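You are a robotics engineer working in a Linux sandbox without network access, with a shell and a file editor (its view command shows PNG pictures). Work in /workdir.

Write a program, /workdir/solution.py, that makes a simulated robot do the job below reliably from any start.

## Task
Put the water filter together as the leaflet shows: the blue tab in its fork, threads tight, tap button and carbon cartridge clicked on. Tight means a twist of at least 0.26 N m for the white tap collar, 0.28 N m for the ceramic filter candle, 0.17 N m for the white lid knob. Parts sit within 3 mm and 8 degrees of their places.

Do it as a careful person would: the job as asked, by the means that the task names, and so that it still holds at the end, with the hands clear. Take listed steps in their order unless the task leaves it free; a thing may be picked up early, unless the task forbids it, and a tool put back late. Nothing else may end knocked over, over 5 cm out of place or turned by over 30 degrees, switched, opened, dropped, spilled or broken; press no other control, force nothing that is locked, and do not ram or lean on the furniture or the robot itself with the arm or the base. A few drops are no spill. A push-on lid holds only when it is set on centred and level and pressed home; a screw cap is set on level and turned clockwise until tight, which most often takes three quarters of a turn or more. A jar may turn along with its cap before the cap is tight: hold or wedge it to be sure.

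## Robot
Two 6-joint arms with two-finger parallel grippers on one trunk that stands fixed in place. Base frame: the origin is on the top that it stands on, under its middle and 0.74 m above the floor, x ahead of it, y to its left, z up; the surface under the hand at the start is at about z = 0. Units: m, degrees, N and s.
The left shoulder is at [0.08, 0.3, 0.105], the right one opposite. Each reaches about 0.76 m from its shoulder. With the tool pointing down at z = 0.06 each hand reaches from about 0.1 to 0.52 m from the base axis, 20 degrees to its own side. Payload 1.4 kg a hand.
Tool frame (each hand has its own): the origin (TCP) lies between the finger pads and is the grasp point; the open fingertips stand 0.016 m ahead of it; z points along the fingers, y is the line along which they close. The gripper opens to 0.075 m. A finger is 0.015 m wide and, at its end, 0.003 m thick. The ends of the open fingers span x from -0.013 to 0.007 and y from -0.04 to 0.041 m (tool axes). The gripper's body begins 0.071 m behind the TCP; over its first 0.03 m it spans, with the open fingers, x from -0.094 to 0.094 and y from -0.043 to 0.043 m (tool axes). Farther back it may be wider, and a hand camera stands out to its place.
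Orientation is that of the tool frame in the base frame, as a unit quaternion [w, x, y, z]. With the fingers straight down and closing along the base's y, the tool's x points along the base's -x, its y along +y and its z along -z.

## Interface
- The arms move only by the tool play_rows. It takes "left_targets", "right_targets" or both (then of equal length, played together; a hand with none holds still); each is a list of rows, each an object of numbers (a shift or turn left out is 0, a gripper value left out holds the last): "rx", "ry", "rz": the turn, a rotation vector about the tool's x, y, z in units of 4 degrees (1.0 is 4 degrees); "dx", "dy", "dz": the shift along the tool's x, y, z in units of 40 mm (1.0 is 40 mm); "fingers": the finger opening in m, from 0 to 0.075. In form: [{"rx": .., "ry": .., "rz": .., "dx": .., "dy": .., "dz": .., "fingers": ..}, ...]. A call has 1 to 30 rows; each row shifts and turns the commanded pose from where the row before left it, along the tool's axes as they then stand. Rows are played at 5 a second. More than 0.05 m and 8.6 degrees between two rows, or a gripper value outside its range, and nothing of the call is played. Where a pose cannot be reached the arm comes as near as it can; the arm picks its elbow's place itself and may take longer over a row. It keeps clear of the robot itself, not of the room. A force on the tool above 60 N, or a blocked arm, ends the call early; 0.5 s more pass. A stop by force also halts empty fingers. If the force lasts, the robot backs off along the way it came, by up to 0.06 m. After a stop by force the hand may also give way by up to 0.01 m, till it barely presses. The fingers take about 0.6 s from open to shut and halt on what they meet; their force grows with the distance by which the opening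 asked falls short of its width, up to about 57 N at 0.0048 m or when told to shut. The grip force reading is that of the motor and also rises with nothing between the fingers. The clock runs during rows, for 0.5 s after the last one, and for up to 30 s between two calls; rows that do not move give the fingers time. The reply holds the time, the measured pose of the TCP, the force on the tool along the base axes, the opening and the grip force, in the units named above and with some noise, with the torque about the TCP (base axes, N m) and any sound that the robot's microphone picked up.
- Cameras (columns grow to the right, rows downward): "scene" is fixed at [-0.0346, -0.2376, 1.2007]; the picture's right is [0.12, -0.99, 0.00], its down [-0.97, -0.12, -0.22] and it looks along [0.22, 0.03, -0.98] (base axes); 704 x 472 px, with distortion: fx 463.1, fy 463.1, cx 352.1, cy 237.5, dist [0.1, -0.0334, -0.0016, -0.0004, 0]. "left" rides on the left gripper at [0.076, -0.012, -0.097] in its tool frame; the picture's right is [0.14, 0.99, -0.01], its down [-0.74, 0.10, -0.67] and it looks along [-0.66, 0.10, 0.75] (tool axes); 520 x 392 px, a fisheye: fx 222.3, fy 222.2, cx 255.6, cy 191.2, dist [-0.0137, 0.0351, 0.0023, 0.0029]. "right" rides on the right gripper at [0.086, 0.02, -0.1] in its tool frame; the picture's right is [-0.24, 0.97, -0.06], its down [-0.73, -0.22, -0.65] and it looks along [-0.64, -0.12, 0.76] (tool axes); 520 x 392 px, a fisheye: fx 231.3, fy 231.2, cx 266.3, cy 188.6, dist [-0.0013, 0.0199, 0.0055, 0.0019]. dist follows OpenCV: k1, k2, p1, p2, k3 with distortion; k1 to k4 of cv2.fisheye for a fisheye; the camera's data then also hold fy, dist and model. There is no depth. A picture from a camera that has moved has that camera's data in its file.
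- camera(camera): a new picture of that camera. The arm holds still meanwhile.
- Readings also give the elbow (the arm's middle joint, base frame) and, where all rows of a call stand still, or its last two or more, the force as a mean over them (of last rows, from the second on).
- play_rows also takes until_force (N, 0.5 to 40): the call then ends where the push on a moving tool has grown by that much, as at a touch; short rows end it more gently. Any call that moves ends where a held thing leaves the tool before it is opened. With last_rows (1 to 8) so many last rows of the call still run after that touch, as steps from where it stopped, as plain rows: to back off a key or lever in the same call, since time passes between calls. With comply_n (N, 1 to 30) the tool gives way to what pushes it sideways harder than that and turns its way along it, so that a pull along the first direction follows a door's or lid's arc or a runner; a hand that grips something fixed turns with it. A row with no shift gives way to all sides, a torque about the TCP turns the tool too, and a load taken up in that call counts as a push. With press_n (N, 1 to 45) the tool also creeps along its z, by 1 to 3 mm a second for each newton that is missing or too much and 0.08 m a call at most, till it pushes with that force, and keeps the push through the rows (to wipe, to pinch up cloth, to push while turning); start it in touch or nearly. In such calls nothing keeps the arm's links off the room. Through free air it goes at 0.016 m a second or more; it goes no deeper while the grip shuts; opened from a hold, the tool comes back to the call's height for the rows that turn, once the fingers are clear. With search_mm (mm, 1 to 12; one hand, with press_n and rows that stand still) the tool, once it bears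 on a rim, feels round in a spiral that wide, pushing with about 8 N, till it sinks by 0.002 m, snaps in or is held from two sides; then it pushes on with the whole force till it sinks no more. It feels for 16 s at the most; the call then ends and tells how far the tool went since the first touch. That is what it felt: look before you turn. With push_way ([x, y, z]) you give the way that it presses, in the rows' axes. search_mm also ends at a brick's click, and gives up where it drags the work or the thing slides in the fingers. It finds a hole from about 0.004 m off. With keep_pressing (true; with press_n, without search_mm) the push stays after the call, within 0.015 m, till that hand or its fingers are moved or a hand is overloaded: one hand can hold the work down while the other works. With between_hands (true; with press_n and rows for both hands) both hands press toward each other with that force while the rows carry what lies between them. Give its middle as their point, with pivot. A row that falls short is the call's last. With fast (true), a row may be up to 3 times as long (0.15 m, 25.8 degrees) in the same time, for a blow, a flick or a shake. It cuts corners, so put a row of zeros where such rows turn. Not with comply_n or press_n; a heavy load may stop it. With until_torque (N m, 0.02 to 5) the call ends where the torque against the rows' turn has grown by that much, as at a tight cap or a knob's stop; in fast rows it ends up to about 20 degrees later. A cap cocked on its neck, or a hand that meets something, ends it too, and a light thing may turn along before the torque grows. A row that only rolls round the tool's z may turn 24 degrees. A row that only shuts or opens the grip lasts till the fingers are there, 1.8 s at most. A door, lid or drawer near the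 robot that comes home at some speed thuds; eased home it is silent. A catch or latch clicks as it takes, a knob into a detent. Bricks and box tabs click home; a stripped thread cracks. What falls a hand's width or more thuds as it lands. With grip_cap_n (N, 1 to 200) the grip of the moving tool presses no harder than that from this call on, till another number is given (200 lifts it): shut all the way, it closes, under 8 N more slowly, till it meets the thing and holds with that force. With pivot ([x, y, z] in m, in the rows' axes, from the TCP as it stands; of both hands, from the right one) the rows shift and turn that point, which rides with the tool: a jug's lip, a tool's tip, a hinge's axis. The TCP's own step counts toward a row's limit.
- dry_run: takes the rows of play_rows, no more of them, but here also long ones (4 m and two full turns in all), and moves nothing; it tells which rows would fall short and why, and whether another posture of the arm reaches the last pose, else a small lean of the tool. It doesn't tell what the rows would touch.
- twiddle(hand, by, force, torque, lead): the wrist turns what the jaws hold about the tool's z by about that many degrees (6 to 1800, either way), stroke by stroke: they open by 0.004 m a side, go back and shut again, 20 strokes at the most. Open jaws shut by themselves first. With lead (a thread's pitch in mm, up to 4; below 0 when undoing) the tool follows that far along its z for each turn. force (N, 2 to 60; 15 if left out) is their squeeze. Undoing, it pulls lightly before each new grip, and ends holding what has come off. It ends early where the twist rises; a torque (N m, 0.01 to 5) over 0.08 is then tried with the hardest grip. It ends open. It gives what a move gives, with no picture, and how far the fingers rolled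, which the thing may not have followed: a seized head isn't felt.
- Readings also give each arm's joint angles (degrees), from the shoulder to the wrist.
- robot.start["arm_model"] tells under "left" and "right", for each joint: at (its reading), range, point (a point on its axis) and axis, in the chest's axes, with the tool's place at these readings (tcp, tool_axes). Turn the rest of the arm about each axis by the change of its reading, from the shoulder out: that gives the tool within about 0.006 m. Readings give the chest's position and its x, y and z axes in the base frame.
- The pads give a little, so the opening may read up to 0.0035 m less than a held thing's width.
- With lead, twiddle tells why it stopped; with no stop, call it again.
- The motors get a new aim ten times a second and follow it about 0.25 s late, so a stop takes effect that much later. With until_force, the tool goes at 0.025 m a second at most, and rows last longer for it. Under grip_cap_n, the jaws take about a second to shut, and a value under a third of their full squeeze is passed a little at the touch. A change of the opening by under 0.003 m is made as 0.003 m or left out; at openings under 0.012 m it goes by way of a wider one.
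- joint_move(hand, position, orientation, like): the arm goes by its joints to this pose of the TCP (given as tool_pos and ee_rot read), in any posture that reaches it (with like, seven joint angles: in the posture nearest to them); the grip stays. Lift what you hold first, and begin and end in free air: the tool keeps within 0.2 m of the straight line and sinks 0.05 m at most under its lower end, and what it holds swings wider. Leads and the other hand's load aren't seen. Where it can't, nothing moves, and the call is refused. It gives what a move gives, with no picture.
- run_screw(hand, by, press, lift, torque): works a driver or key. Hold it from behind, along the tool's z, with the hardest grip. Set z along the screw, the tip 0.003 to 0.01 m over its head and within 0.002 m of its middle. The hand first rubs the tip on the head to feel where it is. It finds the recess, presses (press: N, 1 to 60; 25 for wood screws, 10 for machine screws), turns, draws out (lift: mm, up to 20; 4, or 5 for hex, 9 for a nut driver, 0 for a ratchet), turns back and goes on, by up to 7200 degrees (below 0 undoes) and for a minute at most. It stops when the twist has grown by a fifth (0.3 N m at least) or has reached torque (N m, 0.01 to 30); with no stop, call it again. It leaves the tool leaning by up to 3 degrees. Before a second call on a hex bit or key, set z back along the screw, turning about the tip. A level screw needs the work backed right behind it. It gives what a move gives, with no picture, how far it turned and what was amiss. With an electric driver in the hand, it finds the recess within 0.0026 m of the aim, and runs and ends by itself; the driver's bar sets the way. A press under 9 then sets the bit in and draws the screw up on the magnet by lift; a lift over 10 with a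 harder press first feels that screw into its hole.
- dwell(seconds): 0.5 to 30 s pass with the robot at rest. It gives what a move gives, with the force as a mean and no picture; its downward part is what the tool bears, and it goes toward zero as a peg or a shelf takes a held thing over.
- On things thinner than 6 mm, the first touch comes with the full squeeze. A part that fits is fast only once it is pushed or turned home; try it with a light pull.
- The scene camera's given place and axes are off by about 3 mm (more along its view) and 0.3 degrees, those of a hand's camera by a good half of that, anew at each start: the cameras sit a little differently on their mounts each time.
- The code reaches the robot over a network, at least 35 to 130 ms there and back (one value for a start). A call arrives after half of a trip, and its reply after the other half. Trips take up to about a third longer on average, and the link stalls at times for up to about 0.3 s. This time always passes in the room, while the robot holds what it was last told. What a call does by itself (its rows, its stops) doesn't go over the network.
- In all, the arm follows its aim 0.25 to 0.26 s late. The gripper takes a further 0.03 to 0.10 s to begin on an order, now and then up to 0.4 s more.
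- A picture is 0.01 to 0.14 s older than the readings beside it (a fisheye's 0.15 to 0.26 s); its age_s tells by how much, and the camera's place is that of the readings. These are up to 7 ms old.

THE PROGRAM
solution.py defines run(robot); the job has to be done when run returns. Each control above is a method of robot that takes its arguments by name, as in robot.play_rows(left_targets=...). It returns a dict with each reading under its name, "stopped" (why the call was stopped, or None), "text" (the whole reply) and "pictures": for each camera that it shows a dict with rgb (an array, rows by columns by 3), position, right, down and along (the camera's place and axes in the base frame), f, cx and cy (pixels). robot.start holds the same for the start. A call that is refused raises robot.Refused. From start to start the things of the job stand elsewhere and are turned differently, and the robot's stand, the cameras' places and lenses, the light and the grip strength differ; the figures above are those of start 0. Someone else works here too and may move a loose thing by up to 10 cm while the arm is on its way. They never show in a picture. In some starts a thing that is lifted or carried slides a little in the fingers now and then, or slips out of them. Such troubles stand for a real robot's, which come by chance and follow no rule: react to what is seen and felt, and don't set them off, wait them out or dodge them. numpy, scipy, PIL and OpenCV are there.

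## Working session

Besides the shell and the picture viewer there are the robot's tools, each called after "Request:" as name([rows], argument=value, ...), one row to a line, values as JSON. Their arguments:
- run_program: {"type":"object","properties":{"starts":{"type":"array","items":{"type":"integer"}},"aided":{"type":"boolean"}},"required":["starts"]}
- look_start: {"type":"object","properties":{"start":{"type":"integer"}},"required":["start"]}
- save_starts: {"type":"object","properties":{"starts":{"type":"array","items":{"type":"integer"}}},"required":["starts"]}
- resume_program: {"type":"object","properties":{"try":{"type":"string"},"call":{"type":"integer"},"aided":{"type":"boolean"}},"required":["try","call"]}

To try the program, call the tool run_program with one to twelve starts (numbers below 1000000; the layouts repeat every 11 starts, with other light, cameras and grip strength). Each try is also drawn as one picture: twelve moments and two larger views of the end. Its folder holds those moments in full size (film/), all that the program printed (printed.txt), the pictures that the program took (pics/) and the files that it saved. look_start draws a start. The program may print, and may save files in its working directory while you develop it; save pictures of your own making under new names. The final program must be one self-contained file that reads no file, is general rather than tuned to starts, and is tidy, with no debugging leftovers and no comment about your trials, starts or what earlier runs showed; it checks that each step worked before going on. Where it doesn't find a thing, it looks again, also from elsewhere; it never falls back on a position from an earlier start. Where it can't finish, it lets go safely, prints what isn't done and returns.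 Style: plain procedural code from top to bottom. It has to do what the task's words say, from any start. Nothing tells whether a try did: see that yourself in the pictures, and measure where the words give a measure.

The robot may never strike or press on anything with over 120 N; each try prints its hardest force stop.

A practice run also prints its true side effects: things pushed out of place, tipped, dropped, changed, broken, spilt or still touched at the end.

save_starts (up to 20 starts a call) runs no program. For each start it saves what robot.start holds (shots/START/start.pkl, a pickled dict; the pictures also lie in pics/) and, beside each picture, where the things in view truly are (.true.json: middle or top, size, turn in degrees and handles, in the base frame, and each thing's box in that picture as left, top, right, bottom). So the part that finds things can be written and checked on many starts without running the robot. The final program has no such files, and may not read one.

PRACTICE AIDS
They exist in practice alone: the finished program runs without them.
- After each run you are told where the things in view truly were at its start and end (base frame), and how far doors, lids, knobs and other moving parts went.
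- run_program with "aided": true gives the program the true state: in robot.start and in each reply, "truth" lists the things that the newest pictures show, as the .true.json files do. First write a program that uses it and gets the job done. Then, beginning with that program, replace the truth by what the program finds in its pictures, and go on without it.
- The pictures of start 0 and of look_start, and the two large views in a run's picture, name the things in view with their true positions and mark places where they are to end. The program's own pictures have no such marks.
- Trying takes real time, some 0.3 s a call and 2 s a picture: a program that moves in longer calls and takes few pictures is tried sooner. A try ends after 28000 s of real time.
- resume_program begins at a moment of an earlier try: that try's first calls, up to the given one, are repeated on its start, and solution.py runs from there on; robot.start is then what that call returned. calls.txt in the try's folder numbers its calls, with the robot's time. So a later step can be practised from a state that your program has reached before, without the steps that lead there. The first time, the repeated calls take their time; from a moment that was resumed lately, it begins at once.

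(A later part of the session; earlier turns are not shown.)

```bash
cd /workdir; cat > dev/rc.sh <<'E'
#!/bin/bash
for r in "$@"; do echo "## $r"; grep -v "^\[" -e "XXXX" /workdir/runs/$r/log.txt -n >/tmp/a; grep -n "DROPPED\|LAID\|CANNOT\|\] search\|FAILED\|END\|=== STEP\|force on the tool\|blocked" /workdir/runs/$r/log.txt >>/tmp/a; sort -n /tmp/a | cut -d: -f2- | sed 's/array//g; s/  */ /g; s/=== STEP //' | cut -c1-${W:-170}; done
E
chmod +x dev/rc.sh; dev/rc.sh 060_start{3,1,6,8}
```

```text
## 060_start3
100:[218|440] examine view spindle[0. 0. 0.] [ 336. -768. -0.6] 13 -> fit(0.31 v4.0 l83)
101:[218|440] examine view spindle[0. 0. 0.] [ 296. -808. -0.6] 13 -> fit(0.33 v2.0 l102)
102:[218|440] examine view spindle[0. 0. 0.] [ 296. -728. -0.6] 13 -> fit(0.34 v2.9 l83)
103:[218|440] examine view spindle[0. 0. 0.] [ 256. -768. -0.6] 13 -> fit(0.35 v1.0 l83)
104:[218|440] examine view spindle[0. 0. 0.] [ 336. -808. -0.6] 13 -> fit(0.32 v5.1 l102)
105:[218|440] examine view spindle[0. 0. 0.] [ 336. -728. -0.6] 13 -> fit(0.29 v2.7 l102)
106:[218|440] examine view spindle[0. 0. 0.] [ 256. -808. -0.6] 13 -> fit(0.33 v2.8 l102)
107:[218|440] examine view spindle[0. 0. 0.] [ 256. -728. -0.6] 13 -> fit(0.33 v5.3 l102)
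108:[220|455] look_at [ 372. -788. -0.6] -> view
109:[220|455] examine view spindle[0. 0. 0.] [ 372. -788. -0.6] 13 -> fit(0.45 v2.8 l102)
10:[21|57] barred right [ 138.5 -319.3 16.7] -> True
110:[222|458] look_at [ 392.2 -759.8 -0.6] -> view
111:[222|458] examine view spindle[0. 0. 0.] [ 392.2 -759.8 -0.6] 5 -> fit(0.42 v0.8 l102)
112:[222|458] examine view spindle[0. 0. 0.] [ 372. -748. -0.6] 13 -> fit(0.44 v2.1 l102)
113:[224|462] look_at [ 391.9 -762.4 -0.6] -> view
114:[224|462] examine view spindle[0. 0. 0.] [ 391.9 -762.4 -0.6] 5 -> fit(0.41 v0.5 l102)
115:[224|462] examine view spindle[0. 0. 0.] [ 368. -832. -0.6] 13 -> fit(0.49 v4.2 l102)
116:[226|466] look_at [ 420.4 -837.7 -0.6] -> view
117:[226|466] examine view spindle[0. 0. 0.] [ 420.4 -837.7 -0.6] 5 -> fit(0.51 v7.0 l102)
118:[226|466] search spindle arr -> None [('spindle[ 406. -858. 16.]', 102)] true [(([ 491., -445., 7.]), 82, -121.0, [-0.007, 0.021])]
119:spindle: no hand can bring the spindle to its place
11:[21|57] go_above seal[ 134. -318. -0.] plan(right w0 t-36 -20>-80 sFalse m23) -> False
120:[226|466] FAILED spindle Trouble('the spindle could not be fitted')
121:real 499 cpu 108 {'play_rows': [136, 242, 397], 'camera': [52, 41, 0], 'dry_run': [5, 2, 0], 'play_rows+press': [16, 41, 29], 'play_rows+load': [13, 30, 28], 'play_ro
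12:[21|57] next_carry seal [325.3 -62.7 67.5] -> (seal[ 134. -318. -0.] plan(right w0 t-36 -40>60 sFalse m16) [ 280. -380. -0.1])
13:[24|61] barred right [ 138.7 -320.2 16.6] -> False
14:[24|61] go_above seal[ 135. -317. -0.] plan(right w0 t-36 -40>60 sFalse m16) -> True
15:[27|67] lower right [ 138.7 -320.2 10.6] 3 -> 6.8 F[ 4.1 -2.4 6. ] T[-0.22, 0.04, 0.13] o43.7 z17.4
16:[28|70] grip right seal 0 -> None F[ 3. -2.2 5.3] T[0.0, -0.03, 0.03] o20.3 z17.5
17:[30|74] DROPPED seal [ 236.7 -383.2 38.7]
18:seal: dropped for practice
19:[37|86] survey (base seal) -> (view) missing ['mineral']
1:[10|40] survey {'lid': (1, 0.4, 0.45, [(86.8, (view) -> (view view view) missing []
20:[37|86] truth [('seal', [([219, -380, 1], 0)])]
21:[37|86] next_carry seal [325.4 -62.7 67.4] -> (candle[ 232. -180. 18.] plan(right w180 t76 0>0 sFalse m28) [ 489. -511. 17.7])
22:[40|97] examine view candle[ 229. -184. 17.] [ 211.1 -223.7 -0.7] 5 -> fit(0.67 v2.7 l90)
23:[43|99] barred right [ 209.1 -229.4 20.9] -> False
24:[43|99] go_above candle[ 229. -184. 17.] plan(right w180 t76 0>0 sFalse m28) -> True
25:[48|106] grip right candle 0 -> None F[0.3 0.2 0.4] T[0.01, -0.04, -0.05] o35.3 z20.8
26:[52|114] check_hold view -> fit(0.64 v0.9 l91) slid [ 0.6 0.2 0.9 0.1 -0.2 -0. ]
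27:[54|120] lower right [ 524.3 -475.7 15.6] -> 5.0 F[-0.4 0.1 4.4] T[0.04, 0.0, 0.0] o35.3 z20.5
28:[58|124] set_down right [ 489. -511. 17.7] 0.0 -> None
29:[58|124] next_carry seal [325.4 -62.7 67.4] -> (seal[ 135. -317. -0.] plan(right w0 t-40 20>110 sFalse m11) [ 260. -180. -0.1])
2:[10|40] truth [('lid', [([447, -239, 21], 0)])]
30:[59|124] >> right hand out of reach, approached as far as the arm can: row 24 (row 24: the arm would meet the robot's body; short by 0.004 m and 2.0 degrees)
31:seal: the right arm was stopped on its way
32:[66|145] survey (base seal) -> (view) missing ['mineral']
33:[66|145] truth [('seal', [([219, -380, 1], 0)])]
34:[66|145] next_carry seal [325.1 -62.8 67.6] -> (seal[ 135. -317. -0.] plan(right w0 t-40 20>110 sFalse m11) [ 260. -180. -0.1])
35:[68|152] >> right hand out of reach, approached as far as the arm can: row 19 (row 19: the arm would meet the robot's body; short by 0.009 m and 4.0 degrees)
36:seal: the seal is not where it was seen
37:[77|170] survey (base seal) -> (view) missing ['mineral']
38:[77|170] truth [('seal', [([219, -380, 1], 0)])]
39:[77|170] next_carry seal [325.1 -62.8 67.6] -> (seal[ 223. -375. -0.] plan(right w0 t20 -60>120 sFalse m32) None)
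3:[10|40] 0 ('seal', 0)
40:[88|190] calibrate right -> None base est [440.9 -36. 0.1] -76.0 size 0.946 true [414. -49. 60.] tilt 0 yaw -75.0 [-0.001, 0.122]
41:[93|195] barred right [ 219.2 -376.4 16.8] -> False
42:[93|195] go_above seal[ 220. -379. -0.] plan(right w0 t20 -60>120 sFalse m32) -> True
43:[96|201] lower right [ 219.2 -376.4 10.8] 3 -> 6.4 F[-0.4 0.2 4.4] T[-0.02, 0.03, -0.04] o44.4 z17.1
44:[97|204] grip right seal 0 -> None F[ 0.1 -0.1 2.4] T[0.0, 0.02, 0.0] o19.9 z17.3
45:[100|209] check_hold view -> fit(0.71 v1.0 l1) slid [-0.3 -0.2 -0.9 -0.1 -0.5 -0. ]
46:[100|209] off_seat right [ 0. -124.1 71.5] -> [ 1. -1.9 31.2 -0.4 -0.5 -0.2]
47:[102|211] check_hold view -> fit(0.70 v0.8 l1) slid [-0.5 -0.2 -0.7 -0.1 -0.1 -0. ]
48:[102|211] off_seat right [ 0. -124.1 71.5] -> [-0.8 1. 25.3 0.2 0.6 0.1]
49:[104|214] check_hold view -> fit(0.67 v0.8 l1) slid [-0.5 -0.2 -0.6 0.1 0.6 -0. ]
4:[10|40] next_carry seal [325.3 -62.7 67.5] -> (seal[ 142. -316. 0.] plan(right w0 t-36 -20>-80 sFalse m23) [ 240. -320. 0.])
50:[104|214] off_seat right [ 0. -124.1 71.5] -> [-0.1 0.5 21.1 0. 0.6 0.1]
51:[106|220] lower right [324. -65.2 85.1] 2 -> 17.3 F[-0.3 0.1 3.5] T[-0.03, 0.01, -0.01] o19.9 z102.3
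52:[109|224] KEPT p0.pkl
53:[109|224] best_hand fn (8 14 20 28) (-6 15 36) 36.3 True -> (right 28 170.0 120.0)
54:[124|253] lower right [323. -63.6 99.4] 4 -> 2.3 F[-1.4 -0.2 5.3] T[-0.03, 0.0, -0.05] o17.5 z101.8
55:[131|264] lower right [326. -66.5 99.4] 4 -> 2.3 F[ 0.6 -0.4 6.1] T[-0.07, -0.09, -0.02] o17.5 z101.7
56:[132|265] best_hand fn (8 14 20 28 36 44) (0 33) 25.6 False -> (right 20 120.0 0.0)
57:[142|280] lower right [325.5 -64.1 88.7] 5 -> 2.1 F[-0.2 -0.6 7. ] T[-0.01, 0.02, 0.01] o21.7 z90.8
58:[143|282] bear 8 0 moved [ 0.6 -1.1 -0.2] [-0.2 0.3 -0. ] F[-1.1 -0.5 7.8] T[-0.01, 0.05, -0.02] o21.7 z90.6 
59:[144|283] bear 11 0 moved [-0. -0.2 -0.3] [ 0.1 0. -0.1] F[-0.9 0.3 10.4] T[-0.06, 0.06, 0.01] o21.7 z90.3 [-0. 1. 0. -0. 1. -0.]
5:[14|53] >> right hand out of reach, approached as far as the arm can: row 1 (row 1: the arm would meet the robot's body; short by 0.004 m and 0.0 degrees)
60:[145|285] bear 15 0 moved [-0.5 0.8 -0.6] [-0.3 -0. 0.3] F[-2.3 -1.3 13. ] T[0.05, 0.09, 0.02] o21.7 z89.7 [-0. 1. 1. -0. 1. -0.]
61:[146|286] bear 20 0 moved [ 0.4 -0.9 -0.6] [ 0.1 -0.1 -0.2] F[-2.5 -1.4 18.8] T[0.05, 0.17, 0.0] o21.7 z89.1 [-0. 1. 1. -0. 1. -0.]
62:[149|288] seat_check right seal [ 0. -124.1 71.5] -> [-0.1 0.2 0.6 0.4 0.1 0. ]
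63:[149|288] base est [439.9 -35.1 -0.5] -75.8 size 0.951 true [414. -50. 60.] tilt 0 yaw -75.0 [-0.001, 0.122] [(([321., -67., 71.]), 0, 165.0, [0.069, 0.074])]
64:[149|288] KEPT s1.pkl
65:[149|288] 1 ('spindle', 0)
66:[149|288] next_carry spindle [325.5 -63.9 50.1] -> (spindle[ 467. -374. -1.] plan(right w0 t20 -10>120 sFalse m35) None)
67:[151|293] examine view spindle[ 465. -377. -1.] [ 464.7 -377.3 -0.6] 5 -> fit(0.58 v0.1 l0)
68:[152|293] barred right [ 459.3 -376.4 58.1] -> False
69:[152|293] go_above spindle[ 465. -377. -1.] plan(right w0 t20 -10>120 sFalse m35) -> True
6:[16|54] >> right hand out of reach, approached as far as the arm can: row 1 (row 1: the arm would meet the robot's body; short by 0.006 m and 1.0 degrees)
70:[154|299] grip right spindle 0 -> None F[ 1. -0.2 0.5] T[0.0, 0.03, 0.01] o8.0 z57.7
71:[156|301] DROPPED spindle [ 451.5 -288.6 115.3]
72:spindle: dropped for practice
73:[163|313] survey (base spindle) -> (view) missing ['mineral']
74:[163|313] truth [('spindle', [([491, -445, 7], 82)])]
75:[163|313] next_carry spindle [325.3 -63.5 50. ] -> (spindle[164. 335. -1.] plan(left w0 t16 50>20 sFalse m24) None)
76:[174|333] calibrate left -> None base est [437.9 -36.1 -0.4] -75.3 size 0.951 true [414. -50. 60.] tilt 0 yaw -75.0 [-0.001, 0.122]
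77:[176|337] examine view spindle[164. 335. -0.] [164.1 335. -0.4] 15 -> fit(0.36 v1.1 l83)
78:spindle: the spindle is not where it was seen
79:[183|350] survey (base spindle) -> (view) missing []
7:[18|55] >> right hand out of reach, approached as far as the arm can: row 1 (row 1: the arm would meet the robot's body; short by 0.005 m and 1.0 degrees)
80:[183|350] truth [('spindle', [([491, -445, 7], 82)])]
81:[183|350] next_carry spindle [323.7 -66. 50.2] -> (spindle[ 299. -767. -0.] plan(right w0 t-32 50>120 sFalse m13) [ 260. -180. -0.4])
82:[186|365] examine view spindle[ 253. -745. -1.] [ 252.5 -744.7 -0.6] 5 -> fit(0.58 v0.3 l0)
83:[186|365] go_above spindle[ 253. -745. -1.] plan(right w0 t-32 50>120 sFalse m13) -> False
84:spindle: no hand can bring the spindle to its place
85:[193|380] survey (base spindle) -> (view) missing []
86:[193|380] truth [('spindle', [([491, -445, 7], 82)])]
87:[193|380] next_carry spindle [323.5 -66.1 50.1] -> (spindle[ 298. -768. -1.] plan(right w0 t40 -30>120 sFalse m18) None)
88:[196|388] examine view spindle[ 298. -768. -1.] [ 297.7 -768.2 -0.6] 15 -> fit(0.36 v2.9 l102)
89:spindle: the spindle is not where it was seen
8:[20|56] >> right hand out of reach, approached as far as the arm can: row 1 (row 1: the arm would meet the robot's body; short by 0.005 m and 1.0 degrees)
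90:[211|418] survey (base spindle) -> (view view view) missing ['spindle']
91:[211|418] truth [('spindle', [([491, -445, 7], 82)])]
92:[214|426] look_at [ 488. -472. -0.6] -> view
93:[214|426] examine view spindle[0. 0. 0.] [ 488. -472. -0.6] 13 -> fit(0.42 v2.8 l83)
94:[216|432] look_at [ 517.3 -453.5 -0.6] -> view
95:[216|432] examine view spindle[0. 0. 0.] [ 517.3 -453.5 -0.6] 5 -> fit(0.42 v3.6 l102)
96:[216|432] examine view spindle[0. 0. 0.] [ 476. -432. -0.6] 13 -> fit(0.38 v3.0 l102)
97:[216|432] examine view spindle[0. 0. 0.] [ 520. -448. -0.6] 13 -> fit(0.49 v1.5 l102)
98:[218|440] look_at [ 296. -768. -0.6] -> view
99:[218|440] examine view spindle[0. 0. 0.] [ 296. -768. -0.6] 13 -> fit(0.30 v1.7 l83)
9:[21|57] >> right hand would fall short: row 1, 2, 3 (row 1: the arm would meet the robot's body; short by 0.009 m and 0.0 degrees; no clear posture reaches the last pos
[10|40] 0 ('seal', 0)
[30|74] DROPPED seal [ 236.7 -383.2 38.7]
[149|288] 1 ('spindle', 0)
[156|301] DROPPED spindle [ 451.5 -288.6 115.3]
[226|466] search spindle arr -> None [('spindle[ 406. -858. 16.]', 102)] true [(([ 491., -445., 7.]), 82, -121.0, [-0.007, 0.021])]
[226|466] FAILED spindle Trouble('the spindle could not be fitted')
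## 060_start1
100:[148|375] look_at [169.9 71.5 -4.6] -> view
101:[148|375] examine view spindle[0. 0. 0.] [169.9 71.5 -4.6] 5 -> fit(0.10 v2.3 l83)
102:[150|380] look_at [ 72. 192. -4.6] -> view
103:[150|380] examine view spindle[0. 0. 0.] [ 72. 192. -4.6] 13 -> fit(0.34 v4.3 l83)
104:[150|380] examine view spindle[0. 0. 0.] [ 32. 192. -4.6] 13 -> fit(0.31 v2.4 l102)
105:[150|380] examine view spindle[0. 0. 0.] [ 20. 236. -4.6] 13 -> fit(0.31 v1.2 l102)
106:[152|392] look_at [456. 248. -4.6] -> view
107:[152|392] examine view spindle[0. 0. 0.] [456. 248. -4.6] 13 -> fit(0.41 v3.7 l83)
108:[152|392] examine view spindle[0. 0. 0.] [496. 236. -4.6] 13 -> fit(0.39 v1.8 l83)
109:[152|392] examine view spindle[0. 0. 0.] [504. 272. 15.] 13 -> fit(0.45 v1.1 l0)
10:[28|72] check_hold view -> fit(0.74 v0.7 l1) slid [ 0.4 -0.2 0.3 -0.3 -0.6 0. ]
110:[154|402] look_at [496.2 284.6 15. ] -> view
111:[154|402] examine view spindle[0. 0. 0.] [496.2 284.6 15. ] 5 -> fit(0.23 v4.6 l83)
112:[156|409] look_at [404. 388. -4.6] -> view
113:[156|409] examine view spindle[0. 0. 0.] [404. 388. -4.6] 13 -> fit(0.29 v4.5 l83)
114:[156|409] examine view spindle[0. 0. 0.] [440. 388. 15.] 13 -> fit(0.34 v3.9 l102)
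115:[156|409] examine view spindle[0. 0. 0.] [448. 424. -4.6] 13 -> fit(0.45 v2.3 l102)
116:[158|418] look_at [447.4 422.8 -4.6] -> view
117:[158|418] examine view spindle[0. 0. 0.] [447.4 422.8 -4.6] 5 -> fit(0.34 v0.6 l102)
118:[158|418] search spindle arr -> None [] true [(([285., -58., -1.]), 82, 167.0, [-0.017, 0.016])]
119:spindle: no spindle is to be seen
11:[28|72] off_seat right [ 0. -124.1 71.5] -> [-2.1 1.2 34.2 -0.2 -0.8 0.4]
120:[165|430] survey (base spindle) -> (view) missing []
121:[165|430] truth [('spindle', [([285, -58, -1], 82)])]
122:[165|430] next_carry spindle [277.5 -74.1 48. ] -> (spindle[261. 239. -5.] plan(left w0 t20 0>30 sFalse m34) None)
123:[168|439] examine view spindle[261. 239. -5.] [260.7 238.7 -4.6] 15 -> fit(0.36 v0.6 l83)
124:spindle: the spindle is not where it was seen
125:[175|453] survey (base spindle) -> (view) missing []
126:[175|453] truth [('spindle', [([285, -58, -1], 82)])]
127:spindle: no hand can bring the spindle to its place
128:[175|453] FAILED spindle Trouble('the spindle could not be fitted')
129:real 500 cpu 157 {'play_rows': [106, 246, 413], 'camera': [49, 38, 0], 'dry_run': [2, 1, 0], 'play_rows+press': [9, 18, 17], 'play_rows+load': [7, 14, 16], 'play_rows
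12:[30|75] check_hold view -> fit(0.70 v0.8 l1) slid [ 0.4 -0.3 0.5 -0.2 0.1 0. ]
13:[30|75] off_seat right [ 0. -124.1 71.5] -> [ 0.8 -0. 22.2 -0.1 0.6 -0.1]
14:[32|77] check_hold view -> fit(0.71 v0.8 l0) slid [ 0.3 -0.3 0.5 -0.2 0.2 0. ]
15:[32|77] off_seat right [ 0. -124.1 71.5] -> [ 0.5 0.5 22.2 -0. 0.3 -0.1]
16:[34|84] lower right [274.2 -74.4 83.2] 2 -> 18.1 F[-0.9 -0.5 3.2] T[-0.05, 0.02, -0.01] o17.4 z101.4
17:[37|88] KEPT p0.pkl
18:[37|88] best_hand fn (8 14 20 28) (-6 15 36) 37.5 True -> (right 28 -180.0 120.0)
19:[52|118] lower right [273.2 -72.7 99.4] 4 -> 1.5 F[-0.9 0.7 4.8] T[-0.03, 0.04, -0.02] o18.7 z100.9
1:[5|10] survey {'lid': (1, 0.4, 0.45, [(86.8, (view) -> (view view) missing []
20:[59|130] lower right [275.7 -75.9 99.4] 4 -> 1.2 F[-1.2 -0.8 5.2] T[-0.06, -0.02, -0.03] o18.7 z100.5
21:[60|131] best_hand fn (8 14 20 28 36 44) (0 33) 25.6 False -> (right 20 140.0 0.0)
22:[68|142] lower right [275.5 -73.5 88.3] 5 -> 0.5 F[-0.1 -0.5 4.9] T[-0.04, 0.02, 0.0] o22.9 z88.8
23:[69|144] bear 8 0 moved [ 0. -0.4 0. ] [-0.1 -0. -0.1] F[-0.8 -0.7 7.9] T[-0.03, 0.07, 0.02] o22.9 z88.8 
24:[72|146] seat_check right seal [ 0. -124.1 71.5] -> [ 0. 0.3 1. 0.5 -0.1 -0. ]
25:[72|146] base est [398.7 -78.3 -4. ] -92.2 size 0.990 true [375. -85. 55.] tilt 0 yaw -92.0 [-0.009, 0.12] [(([277., -74., 67.]), 0, -88.0, [0.064, 0.069])]
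26:[72|146] KEPT s1.pkl
27:[72|146] 1 ('spindle', 0)
28:[72|146] next_carry spindle [275.9 -73.5 48.7] -> (spindle[152. 48. -4.] plan(right w0 t20 80>140 sFalse m35) None)
29:[74|150] examine view spindle[151. 51. -4.] [150.8 50.9 -4. ] 5 -> fit(0.65 v0.1 l0)
< truncated lines 182-203 >
... -4.6] 13 -> fit(0.22 v4.0 l102)
4:[5|10] next_carry seal [277.9 -74.8 69.9] -> (seal[ 398. -518. 0.] plan(right w0 t20 -30>130 sFalse m33) None)
50:[120|238] examine view spindle[0. 0. 0.] [216. 408. -4.6] 13 -> fit(0.21 v2.6 l102)
51:[120|238] examine view spindle[0. 0. 0.] [176. 400. -4.6] 13 -> fit(0.38 v4.2 l102)
52:[120|238] examine view spindle[0. 0. 0.] [232. 448. -4.6] 13 -> fit(0.24 v4.0 l102)
53:[123|263] look_at [280. -40. -4.6] -> view
54:[123|263] examine view spindle[0. 0. 0.] [280. -40. -4.6] 13 -> fit(0.42 v3.1 l0)
55:[123|263] examine view spindle[0. 0. 0.] [336. -12. -4.6] 13 -> fit(0.50 v4.7 l83)
56:[126|277] look_at [315.6 -61.7 -4.6] -> view
57:[126|277] examine view spindle[0. 0. 0.] [315.6 -61.7 -4.6] 5 -> fit(0.30 v1.9 l102)
58:[128|282] look_at [248. 248. -4.6] -> view
59:[128|282] examine view spindle[0. 0. 0.] [248. 248. -4.6] 13 -> fit(0.39 v0.8 l0)
5:[16|51] calibrate right -> None base est [399.3 -77.9 -3.7] -91.9 size 0.989 true [375. -85. 55.] tilt 0 yaw -92.0 [-0.009, 0.12]
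60:[128|282] examine view spindle[0. 0. 0.] [280. 272. -4.6] 13 -> fit(0.34 v2.4 l0)
61:[128|282] examine view spindle[0. 0. 0.] [208. 248. -4.6] 13 -> fit(0.36 v3.9 l0)
62:[128|282] examine view spindle[0. 0. 0.] [240. 288. -4.6] 13 -> fit(0.45 v3.3 l102)
63:[128|282] examine view spindle[0. 0. 0.] [240. 176. -4.6] 13 -> fit(0.25 v2.4 l102)
64:[128|282] examine view spindle[0. 0. 0.] [200. 288. -4.6] 13 -> fit(0.29 v3.7 l83)
65:[130|296] look_at [272. 152. -4.6] -> view
66:[130|296] examine view spindle[0. 0. 0.] [272. 152. -4.6] 13 -> fit(0.21 v4.2 l102)
67:[130|296] examine view spindle[0. 0. 0.] [208. 152. -4.6] 13 -> fit(0.31 v0.9 l0)
68:[130|296] examine view spindle[0. 0. 0.] [240. 128. -4.6] 13 -> fit(0.28 v2.4 l83)
69:[132|306] look_at [168. 240. -4.6] -> view
6:[21|58] barred right [ 397.3 -521.3 12.8] -> False
70:[132|306] examine view spindle[0. 0. 0.] [168. 240. -4.6] 13 -> fit(0.58 v3.7 l0)
71:[132|306] examine view spindle[0. 0. 0.] [160. 280. -4.6] 13 -> fit(0.25 v5.3 l83)
72:[132|306] examine view spindle[0. 0. 0.] [128. 240. -4.6] 13 -> fit(0.54 v1.2 l0)
73:[132|306] examine view spindle[0. 0. 0.] [112. 192. -4.6] 13 -> fit(0.38 v2.7 l0)
74:[134|316] look_at [160. 320. -4.6] -> view
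75:[134|316] examine view spindle[0. 0. 0.] [160. 320. -4.6] 13 -> fit(0.21 v3.6 l83)
76:[134|316] examine view spindle[0. 0. 0.] [168. 360. -4.6] 13 -> fit(0.23 v4.9 l102)
77:[134|316] examine view spindle[0. 0. 0.] [120. 328. -4.6] 13 -> fit(0.27 v1.1 l83)
78:[134|316] examine view spindle[0. 0. 0.] [128. 368. -4.6] 13 -> fit(0.32 v1.9 l0)
79:[136|328] look_at [396. 308. -4.6] -> view
7:[21|58] go_above seal[ 399. -523. -4.] plan(right w0 t20 -30>130 sFalse m33) -> True
80:[136|328] examine view spindle[0. 0. 0.] [396. 308. -4.6] 13 -> fit(0.27 v1.9 l102)
81:[136|328] examine view spindle[0. 0. 0.] [420. 272. -4.6] 13 -> fit(0.26 v4.6 l102)
82:[136|328] examine view spindle[0. 0. 0.] [392. 348. -4.6] 13 -> fit(0.23 v4.1 l102)
83:[136|328] examine view spindle[0. 0. 0.] [432. 308. 15.] 13 -> fit(0.45 v3.5 l102)
84:[138|338] look_at [446.1 345.7 15. ] -> view
85:[138|338] examine view spindle[0. 0. 0.] [446.1 345.7 15. ] 5 -> fit(0.23 v3.2 l83)
86:[138|338] examine view spindle[0. 0. 0.] [428. 348. 15.] 13 -> fit(0.45 v2.1 l102)
87:[140|343] look_at [446.2 345.8 15. ] -> view
88:[140|343] examine view spindle[0. 0. 0.] [446.2 345.8 15. ] 5 -> fit(0.26 v4.8 l83)
89:[140|343] examine view spindle[0. 0. 0.] [464. 284. 15.] 13 -> fit(0.29 v2.7 l83)
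8:[24|63] lower right [ 397.3 -521.3 6.8] 3 -> 5.4 F[-0.6 0.7 4.8] T[-0.05, 0.14, -0.03] o45.0 z12.1
90:[142|350] look_at [392. 156. -4.6] -> view
91:[142|350] examine view spindle[0. 0. 0.] [392. 156. -4.6] 13 -> fit(0.22 v2.8 l83)
92:[142|350] examine view spindle[0. 0. 0.] [388. 112. -4.6] 13 -> fit(0.49 v3.1 l0)
93:[144|358] look_at [347.3 112.1 -4.6] -> view
94:[144|358] examine view spindle[0. 0. 0.] [347.3 112.1 -4.6] 5 -> fit(0.19 v4.5 l0)
95:[144|358] examine view spindle[0. 0. 0.] [432. 164. -4.6] 13 -> fit(0.20 v3.3 l102)
96:[144|358] examine view spindle[0. 0. 0.] [428. 124. -4.6] 13 -> fit(0.36 v4.0 l83)
97:[146|369] look_at [140. 136. -4.6] -> view
98:[146|369] examine view spindle[0. 0. 0.] [140. 136. -4.6] 13 -> fit(0.23 v4.1 l0)
99:[146|369] examine view spindle[0. 0. 0.] [128. 96. -4.6] 13 -> fit(0.61 v3.8 l102)
9:[25|66] grip right seal 0 -> None F[-1.2 0.9 1.3] T[0.01, 0.01, -0.04] o17.4 z12.3
[5|10] 0 ('seal', 0)
[72|146] 1 ('spindle', 0)
[82|162] DROPPED spindle [281. -22.4 191.9]
[158|418] search spindle arr -> None [] true [(([285., -58., -1.]), 82, 167.0, [-0.017, 0.016])]
[175|453] FAILED spindle Trouble('the spindle could not be fitted')
## 060_start6
10:[32|83] DROPPED seal [245.9 -29. 117.3]
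11:seal: dropped for practice
12:[39|96] survey (base seal) -> (view) missing []
13:[39|96] truth [('seal', [([176, -85, 1], 0)])]
14:[39|96] next_carry seal [248.9 -23.7 69.1] -> (seal[176. -76. 0.] plan(right w0 t20 50>130 sFalse m32) None)
15:[45|107] barred right [173.8 -81. 17. ] -> False
16:[45|107] go_above seal[175. -79. -0.] plan(right w0 t20 50>130 sFalse m32) -> True
17:[48|112] lower right [173.8 -81. 11. ] 3 -> 5.5 F[ 0.3 -0.1 4.6] T[0.1, 0.08, 0.0] o44.6 z16.5
18:[49|116] grip right seal 0 -> None F[-0.1 0. 3.6] T[-0.08, 0.05, 0.01] o15.5 z16.5
19:[52|119] check_hold view -> fit(0.73 v0.7 l1) slid [-0.4 -0.3 -0.2 -0.5 0.2 -0. ]
1:[10|40] survey {'lid': (1, 0.4, 0.45, [(86.8, (view) -> (view view view) missing []
20:[52|119] off_seat right [ 0. -124.1 71.5] -> [-1. -0.8 29.3 -0.9 0.3 -0.2]
21:[54|121] check_hold view -> fit(0.72 v0.8 l1) slid [-0.4 -0.4 -0.2 -0.6 0.4 -0. ]
22:[54|121] off_seat right [ 0. -124.1 71.5] -> [ 0.7 0.3 26.3 0.1 0.3 -0.2]
23:[56|124] check_hold view -> fit(0.68 v0.8 l1) slid [-0.5 -0.4 -0.1 -0.5 0.3 -0. ]
24:[56|124] off_seat right [ 0. -124.1 71.5] -> [ 0.7 -0.9 22.9 -0.3 -0.2 0.3]
25:[58|126] check_hold view -> fit(0.68 v0.7 l0) slid [-0.6 -0.3 -0.1 -0.3 0.4 -0. ]
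26:[58|126] off_seat right [ 0. -124.1 71.5] -> [ 0.6 -0. 20.2 0.2 0.1 -0.1]
27:[59|129] lower right [247.1 -25.1 86.2] 2 -> 17.5 F[-0.1 -0.1 3.1] T[-0.04, -0.01, 0.0] o15.5 z103.7
28:[62|134] KEPT p0.pkl
29:[62|134] best_hand fn (8 14 20 28) (-6 15 36) 36.8 True -> (right 28 170.0 110.0)
2:[10|40] truth [('lid', [([454, -236, 22], 0)])]
30:[78|164] lower right [246. -23. 101.] 4 -> 1.6 F[0.1 0.8 5.2] T[-0.01, 0.05, 0.02] o18.0 z102.6
31:[85|177] lower right [248.8 -26.1 100.9] 4 -> 1.9 F[-0.2 -0.9 6. ] T[-0.05, -0.04, -0.02] o18.0 z102.9
32:[86|178] best_hand fn (8 14 20 28 36 44) (0 33) 25.6 False -> (right 20 130.0 0.0)
33:[96|193] lower right [248.4 -23.7 90.1] 5 -> 1.4 F[-0.4 -1.1 6.7] T[-0.06, 0.04, 0.0] o22.0 z91.5
34:[97|195] bear 8 0 moved [ 0. -0.2 -0.1] [-0.3 -0. -0. ] F[-0.9 -1. 6.8] T[-0.01, 0.05, 0.01] o22.0 z91.5 
35:[98|196] bear 11 0 moved [ 0.4 -0.3 -0.7] [-0.3 0. -0. ] F[-1.4 -2. 9.7] T[-0.04, 0.08, -0.05] o22.0 z90.8 [-0. 1. 0. 0. 1. -0.]
36:[101|199] seat_check right seal [ 0. -124.1 71.5] -> [-0. 0.1 0.5 0.1 0. 0. ]
37:[101|199] base est [366.4 0.2 -0.5] -78.3 size 0.968 true [342. -16. 61.] tilt 0 yaw -78.0 [-0.001, 0.124] [(([247., -29., 73.]), 0, -139.0, [0.07, 0.075])]
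38:[101|199] KEPT s1.pkl
39:[101|199] 1 ('spindle', 0)
3:[10|40] 0 ('seal', 0)
40:[101|199] next_carry spindle [248.8 -24.1 51. ] -> (spindle[273. 145. -0.] plan(left w0 t20 -40>20 sFalse m35) None)
41:[112|218] calibrate left -> None base est [364.6 -1.2 0.1] -77.9 size 0.966 true [342. -16. 61.] tilt 0 yaw -78.0 [-0.001, 0.124]
42:[114|222] examine view spindle[271. 140. -0.] [271.3 140.3 -0.1] 5 -> fit(0.64 v0.1 l0)
43:[117|225] barred left [266.9 143.6 59.3] -> False
44:[117|225] go_above spindle[271. 140. -0.] plan(left w0 t20 -40>20 sFalse m35) -> True
45:[121|231] grip left spindle 0 -> None F[-0. 0.2 -0.1] T[0.03, -0.02, -0.03] o8.4 z59.2
46:[123|232] >> heard: thud | heard=thud
47:[123|234] DROPPED spindle [225. -0.4 175.5]
48:spindle: dropped for practice
49:[130|247] survey (base spindle) -> (view) missing []
4:[10|40] next_carry seal [248.5 -19.7 69.4] -> (seal[173. 5. 0.] plan(right w0 t20 70>130 sFalse m33) None)
50:[130|247] truth [('spindle', [([208, 0, 7], 82)])]
51:[130|247] next_carry spindle [247.4 -25.8 51.3] -> (spindle[200. 12. -0.] plan(left w0 t20 -60>20 sFalse m35) None)
52:[133|258] examine view spindle[200. 12. -0.] [200.3 12.5 -0.1] 15 -> fit(0.42 v2.1 l102)
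53:spindle: the spindle is not where it was seen
54:[140|274] survey (base spindle) -> (view) missing []
55:[140|274] truth [('spindle', [([208, 0, 7], 82)])]
56:[140|274] next_carry spindle [247.4 -25.8 51.3] -> (spindle[194. -13. -0.] plan(right w0 t20 70>130 sFalse m34) None)
57:[143|285] examine view spindle[194. -13. -0.] [193.6 -12.9 -0.1] 15 -> fit(0.44 v1.4 l83)
58:spindle: the spindle is not where it was seen
59:[150|302] survey (base spindle) -> (view) missing []
5:[22|64] calibrate right -> None base est [365.6 -0.1 0. ] -78.2 size 0.966 true [341. -16. 61.] tilt 0 yaw -78.0 [-0.001, 0.124]
60:[150|302] truth [('spindle', [([208, 0, 7], 82)])]
61:spindle: no hand can bring the spindle to its place
62:[157|313] survey (base spindle) -> (view) missing []
63:[157|313] truth [('spindle', [([208, 0, 7], 82)])]
64:spindle: no hand can bring the spindle to its place
65:[157|313] FAILED spindle Trouble('the spindle could not be fitted')
66:real 320 cpu 53 {'play_rows': [95, 166, 263], 'camera': [33, 25, 0], 'dry_run': [3, 1, 0], 'play_rows+press': [15, 32, 28], 'play_rows+load': [10, 18, 18], 'play_rows+
6:[25|68] barred right [171.4 -0.8 17.1] -> False
7:[25|68] go_above seal[172. 2. 0.] plan(right w0 t20 70>130 sFalse m33) -> True
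8:[28|74] lower right [171.4 -0.8 11.1] 3 -> 5.8 F[0.7 0.1 4.5] T[0.0, 0.13, 0.02] o45.0 z16.9
9:[30|79] grip right seal 0 -> None F[-0.8 -1.4 4.1] T[-0.04, 0.03, -0.01] o13.6 z16.8
[10|40] 0 ('seal', 0)
[32|83] DROPPED seal [245.9 -29. 117.3]
[101|199] 1 ('spindle', 0)
[123|234] DROPPED spindle [225. -0.4 175.5]
[157|313] FAILED spindle Trouble('the spindle could not be fitted')
## 060_start8
10:[28|70] check_hold view -> fit(0.77 v0.4 l1) slid [ 0.1 -0.1 0.3 -0.3 -0. -0. ]
11:[28|70] off_seat right [ 0. -124.1 71.5] -> [-0.1 -0.9 33.7 -0.3 -0.5 -0.2]
12:[30|72] check_hold view -> fit(0.74 v0.6 l1) slid [ 0. -0.2 0.5 -0.2 0.6 -0. ]
13:[30|72] off_seat right [ 0. -124.1 71.5] -> [-0.4 0.4 24. -0.3 0.7 0.3]
14:[32|78] lower right [272. 57.5 76.1] 2 -> 15.9 F[-0. 0.1 3.4] T[-0.02, 0.02, 0.02] o15.6 z92.0
15:[35|83] KEPT p0.pkl
16:[35|83] best_hand fn (8 14 20 28) (-6 15 36) 34.5 True -> (right 28 -180.0 90.0)
17:[50|110] lower right [272.2 59.2 91. ] 4 -> 2.5 F[-0.2 2.8 5.3] T[-0.05, -0.01, 0.02] o17.1 z93.5
18:[57|122] lower right [274.1 56.1 91. ] 4 -> 2.1 F[-0.3 -0.9 5.5] T[-0.1, 0.04, -0.01] o17.1 z93.1
19:[58|123] best_hand fn (8 14 20 28 36 44) (0 33) 25.6 False -> (right 20 160.0 0.0)
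1:[5|10] survey {'lid': (1, 0.4, 0.45, [(86.8, (view) -> (view view) missing []
20:[66|134] lower right [274.5 58.3 81. ] 5 -> 11.8 F[0.9 1.4 6.4] T[-0.06, 0.05, 0.0] o20.1 z92.8
21:[68|139] lower right [274.5 58.3 81. ] 5 -> 10.1 F[-0.5 -0.6 6.4] T[-0.06, -0.02, 0.02] o23.0 z91.1
22:[69|140] bear 8 0 moved [ 0.6 -0.8 -2. ] [-0.6 -0.2 0. ] F[-0.9 -0.8 6.6] T[-0.02, 0.03, 0.0] o23.0 z89.0 
23:[70|142] bear 11 0 moved [ 0.4 -1.3 -3.5] [ 0. 0. -0.] F[-0.8 0.6 8.2] T[0.02, -0.01, -0.02] o23.0 z85.6 [-0. 1. 0. 1. 1. -0.]
24:[71|144] bear 15 0 moved [ 0.9 0. -4.8] [-0.1 0.1 -0.2] F[-1.5 0.5 10.7] T[-0.01, 0.01, 0.03] o23.0 z80.8 [-0. 1. 1. 1. 2. -1.]
25:[74|146] seat_check right seal [ 0. -124.1 71.5] -> [ 0.3 0.5 1. 0.7 -0.3 0. ]
26:[74|146] base est [382.6 33. -3.7] -103.2 size 0.890 true [359. 28. 50.] tilt 0 yaw -103.0 [-0.008, 0.108] [(([276., 54., 60.]), 0, -71.0, [0.058, 0.063])]
27:[74|146] KEPT s1.pkl
28:[74|146] 1 ('spindle', 0)
29:[74|146] next_carry spindle [275. 58.2 43.7] -> (spindle[299. 208. -4.] plan(left w0 t16 -20>50 sFalse m34) None)
2:[5|10] truth [('lid', [([569, 486, 13], 0)])]
30:[85|165] calibrate left -> None base est [383.7 31.6 -4. ] -103.4 size 0.890 true [359. 28. 50.] tilt 0 yaw -103.0 [-0.008, 0.108]
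31:[87|169] examine view spindle[306. 202. -4.] [306.5 201.5 -4.1] 5 -> fit(0.70 v0.0 l0)
32:[90|171] barred left [301.9 202.8 51.7] -> False
33:[90|171] go_above spindle[306. 201. -4.] plan(left w0 t16 -20>50 sFalse m34) -> True
34:[94|178] grip left spindle 0 -> None F[-0.2 -0.1 0. ] T[-0.04, 0.01, 0.01] o7.7 z51.9
35:[96|180] DROPPED spindle [305.6 167.1 113.1]
36:spindle: dropped for practice
37:[103|192] survey (base spindle) -> (view) missing []
38:[103|192] truth [('spindle', [([312, 150, 0], 82)])]
39:[103|192] next_carry spindle [275.5 57.7 43.3] -> (spindle[299. 164. -4.] plan(left w0 t16 -30>60 sFalse m34) None)
3:[5|10] 0 ('seal', 0)
40:[106|202] examine view spindle[299. 164. -4.] [299.5 164.4 -4.1] 15 -> fit(0.42 v3.1 l83)
41:spindle: the spindle is not where it was seen
42:[113|217] survey (base spindle) -> (view) missing []
43:[113|217] truth [('spindle', [([312, 150, 0], 82)])]
44:[113|217] next_carry spindle [275.5 57.7 43.3] -> (spindle[130. 428. -4.] plan(left w0 t20 110>60 sFalse m33) None)
45:[116|225] examine view spindle[130. 428. -4.] [130.1 428.2 -4.1] 15 -> fit(0.33 v3.3 l102)
46:spindle: the spindle is not where it was seen
47:[131|254] survey (base spindle) -> (view view view) missing []
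48:[131|254] truth [('spindle', [([312, 150, 0], 82)])]
49:[131|254] next_carry spindle [275.5 57.7 43.3] -> (spindle[302. 148. -4.] plan(right w0 t20 80>160 sFalse m34) None)
4:[5|10] next_carry seal [273.1 60.6 62.3] -> (seal[ 233. -362. 0.] plan(right w0 t20 -40>120 sFalse m31) None)
50:[134|263] examine view spindle[302. 148. -4.] [302. 147.6 -4.1] 15 -> fit(0.54 v4.9 l83)
51:[134|263] go_above spindle[360. 109. 0.] plan(right w0 t20 80>160 sFalse m34) -> False
52:spindle: no hand can bring the spindle to its place
53:[142|282] survey (base spindle) -> (view) missing []
54:[142|282] truth [('spindle', [([312, 150, 0], 82)])]
55:spindle: no hand can bring the spindle to its place
56:[142|282] FAILED spindle Trouble('the spindle could not be fitted')
57:real 285 cpu 52 {'play_rows': [88, 142, 238], 'camera': [31, 24, 0], 'dry_run': [2, 0, 0], 'play_rows+press': [13, 26, 25], 'play_rows+load': [6, 12, 12], 'play_rows+p
5:[16|50] calibrate right -> None base est [381.8 31.3 -1.6] -103.2 size 0.883 true [359. 28. 50.] tilt 0 yaw -103.0 [-0.008, 0.108]
6:[21|56] barred right [ 230.7 -369.8 13.8] -> False
7:[21|56] go_above seal[ 233. -371. -3.] plan(right w0 t20 -40>120 sFalse m31) -> True
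8:[24|61] lower right [ 230.7 -369.8 7.8] 3 -> 4.6 F[-0.7 0. 4.1] T[-0.08, 0.04, -0.01] o42.0 z12.5
9:[25|64] grip right seal 0 -> None F[-1. -0.1 5.5] T[-0.01, 0.04, 0.02] o15.7 z12.4
[5|10] 0 ('seal', 0)
[74|146] 1 ('spindle', 0)
[96|180] DROPPED spindle [305.6 167.1 113.1]
[142|282] FAILED spindle Trouble('the spindle could not be fitted')grep: ^\[: No such file or directory
grep: ^\[: No such file or directory
grep: ^\[: No such file or directory
grep: ^\[: No such file or directory
```

```bash
cd /workdir && wc -l src/*.py && ls runs | tail -20 && cat dev/mk.sh && cat dev/rc.sh
```

```text
    92 src/a_geom.py
   123 src/b_bodies.py
   171 src/c_vision.py
    91 src/d_shapes.py
   119 src/e_arm.py
   213 src/f_motion.py
   150 src/g_look.py
   259 src/h_scene.py
   223 src/i_plan.py
    76 src/i_search.py
   151 src/j_hands.py
   333 src/k_build.py
    97 src/z_run.py
  2098 total
050_start7
051_start1
052_start6
053_start1
054_start6
055_start6
056_start0
056_start1
056_start2
056_start4
057_start0
057_start2
057_start3
057_start4
058_start3
059_start3
060_start1
060_start3
060_start6
060_start8
#!/bin/bash
cd /workdir && cat src/*.py dev/hooks.py "$1" > solution.py && python3 -m py_compile solution.py && echo built
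#!/bin/bash
for r in "$@"; do echo "## $r"; grep -v "^\[" -e "XXXX" /workdir/runs/$r/log.txt -n >/tmp/a; grep -n "DROPPED\|LAID\|CANNOT\|\] search\|FAILED\|END\|=== STEP\|force on the tool\|blocked" /workdir/runs/$r/log.txt >>/tmp/a; sort -n /tmp/a | cut -d: -f2- | sed 's/array//g; s/  */ /g; s/=== STEP //' | cut -c1-${W:-170}; done
```

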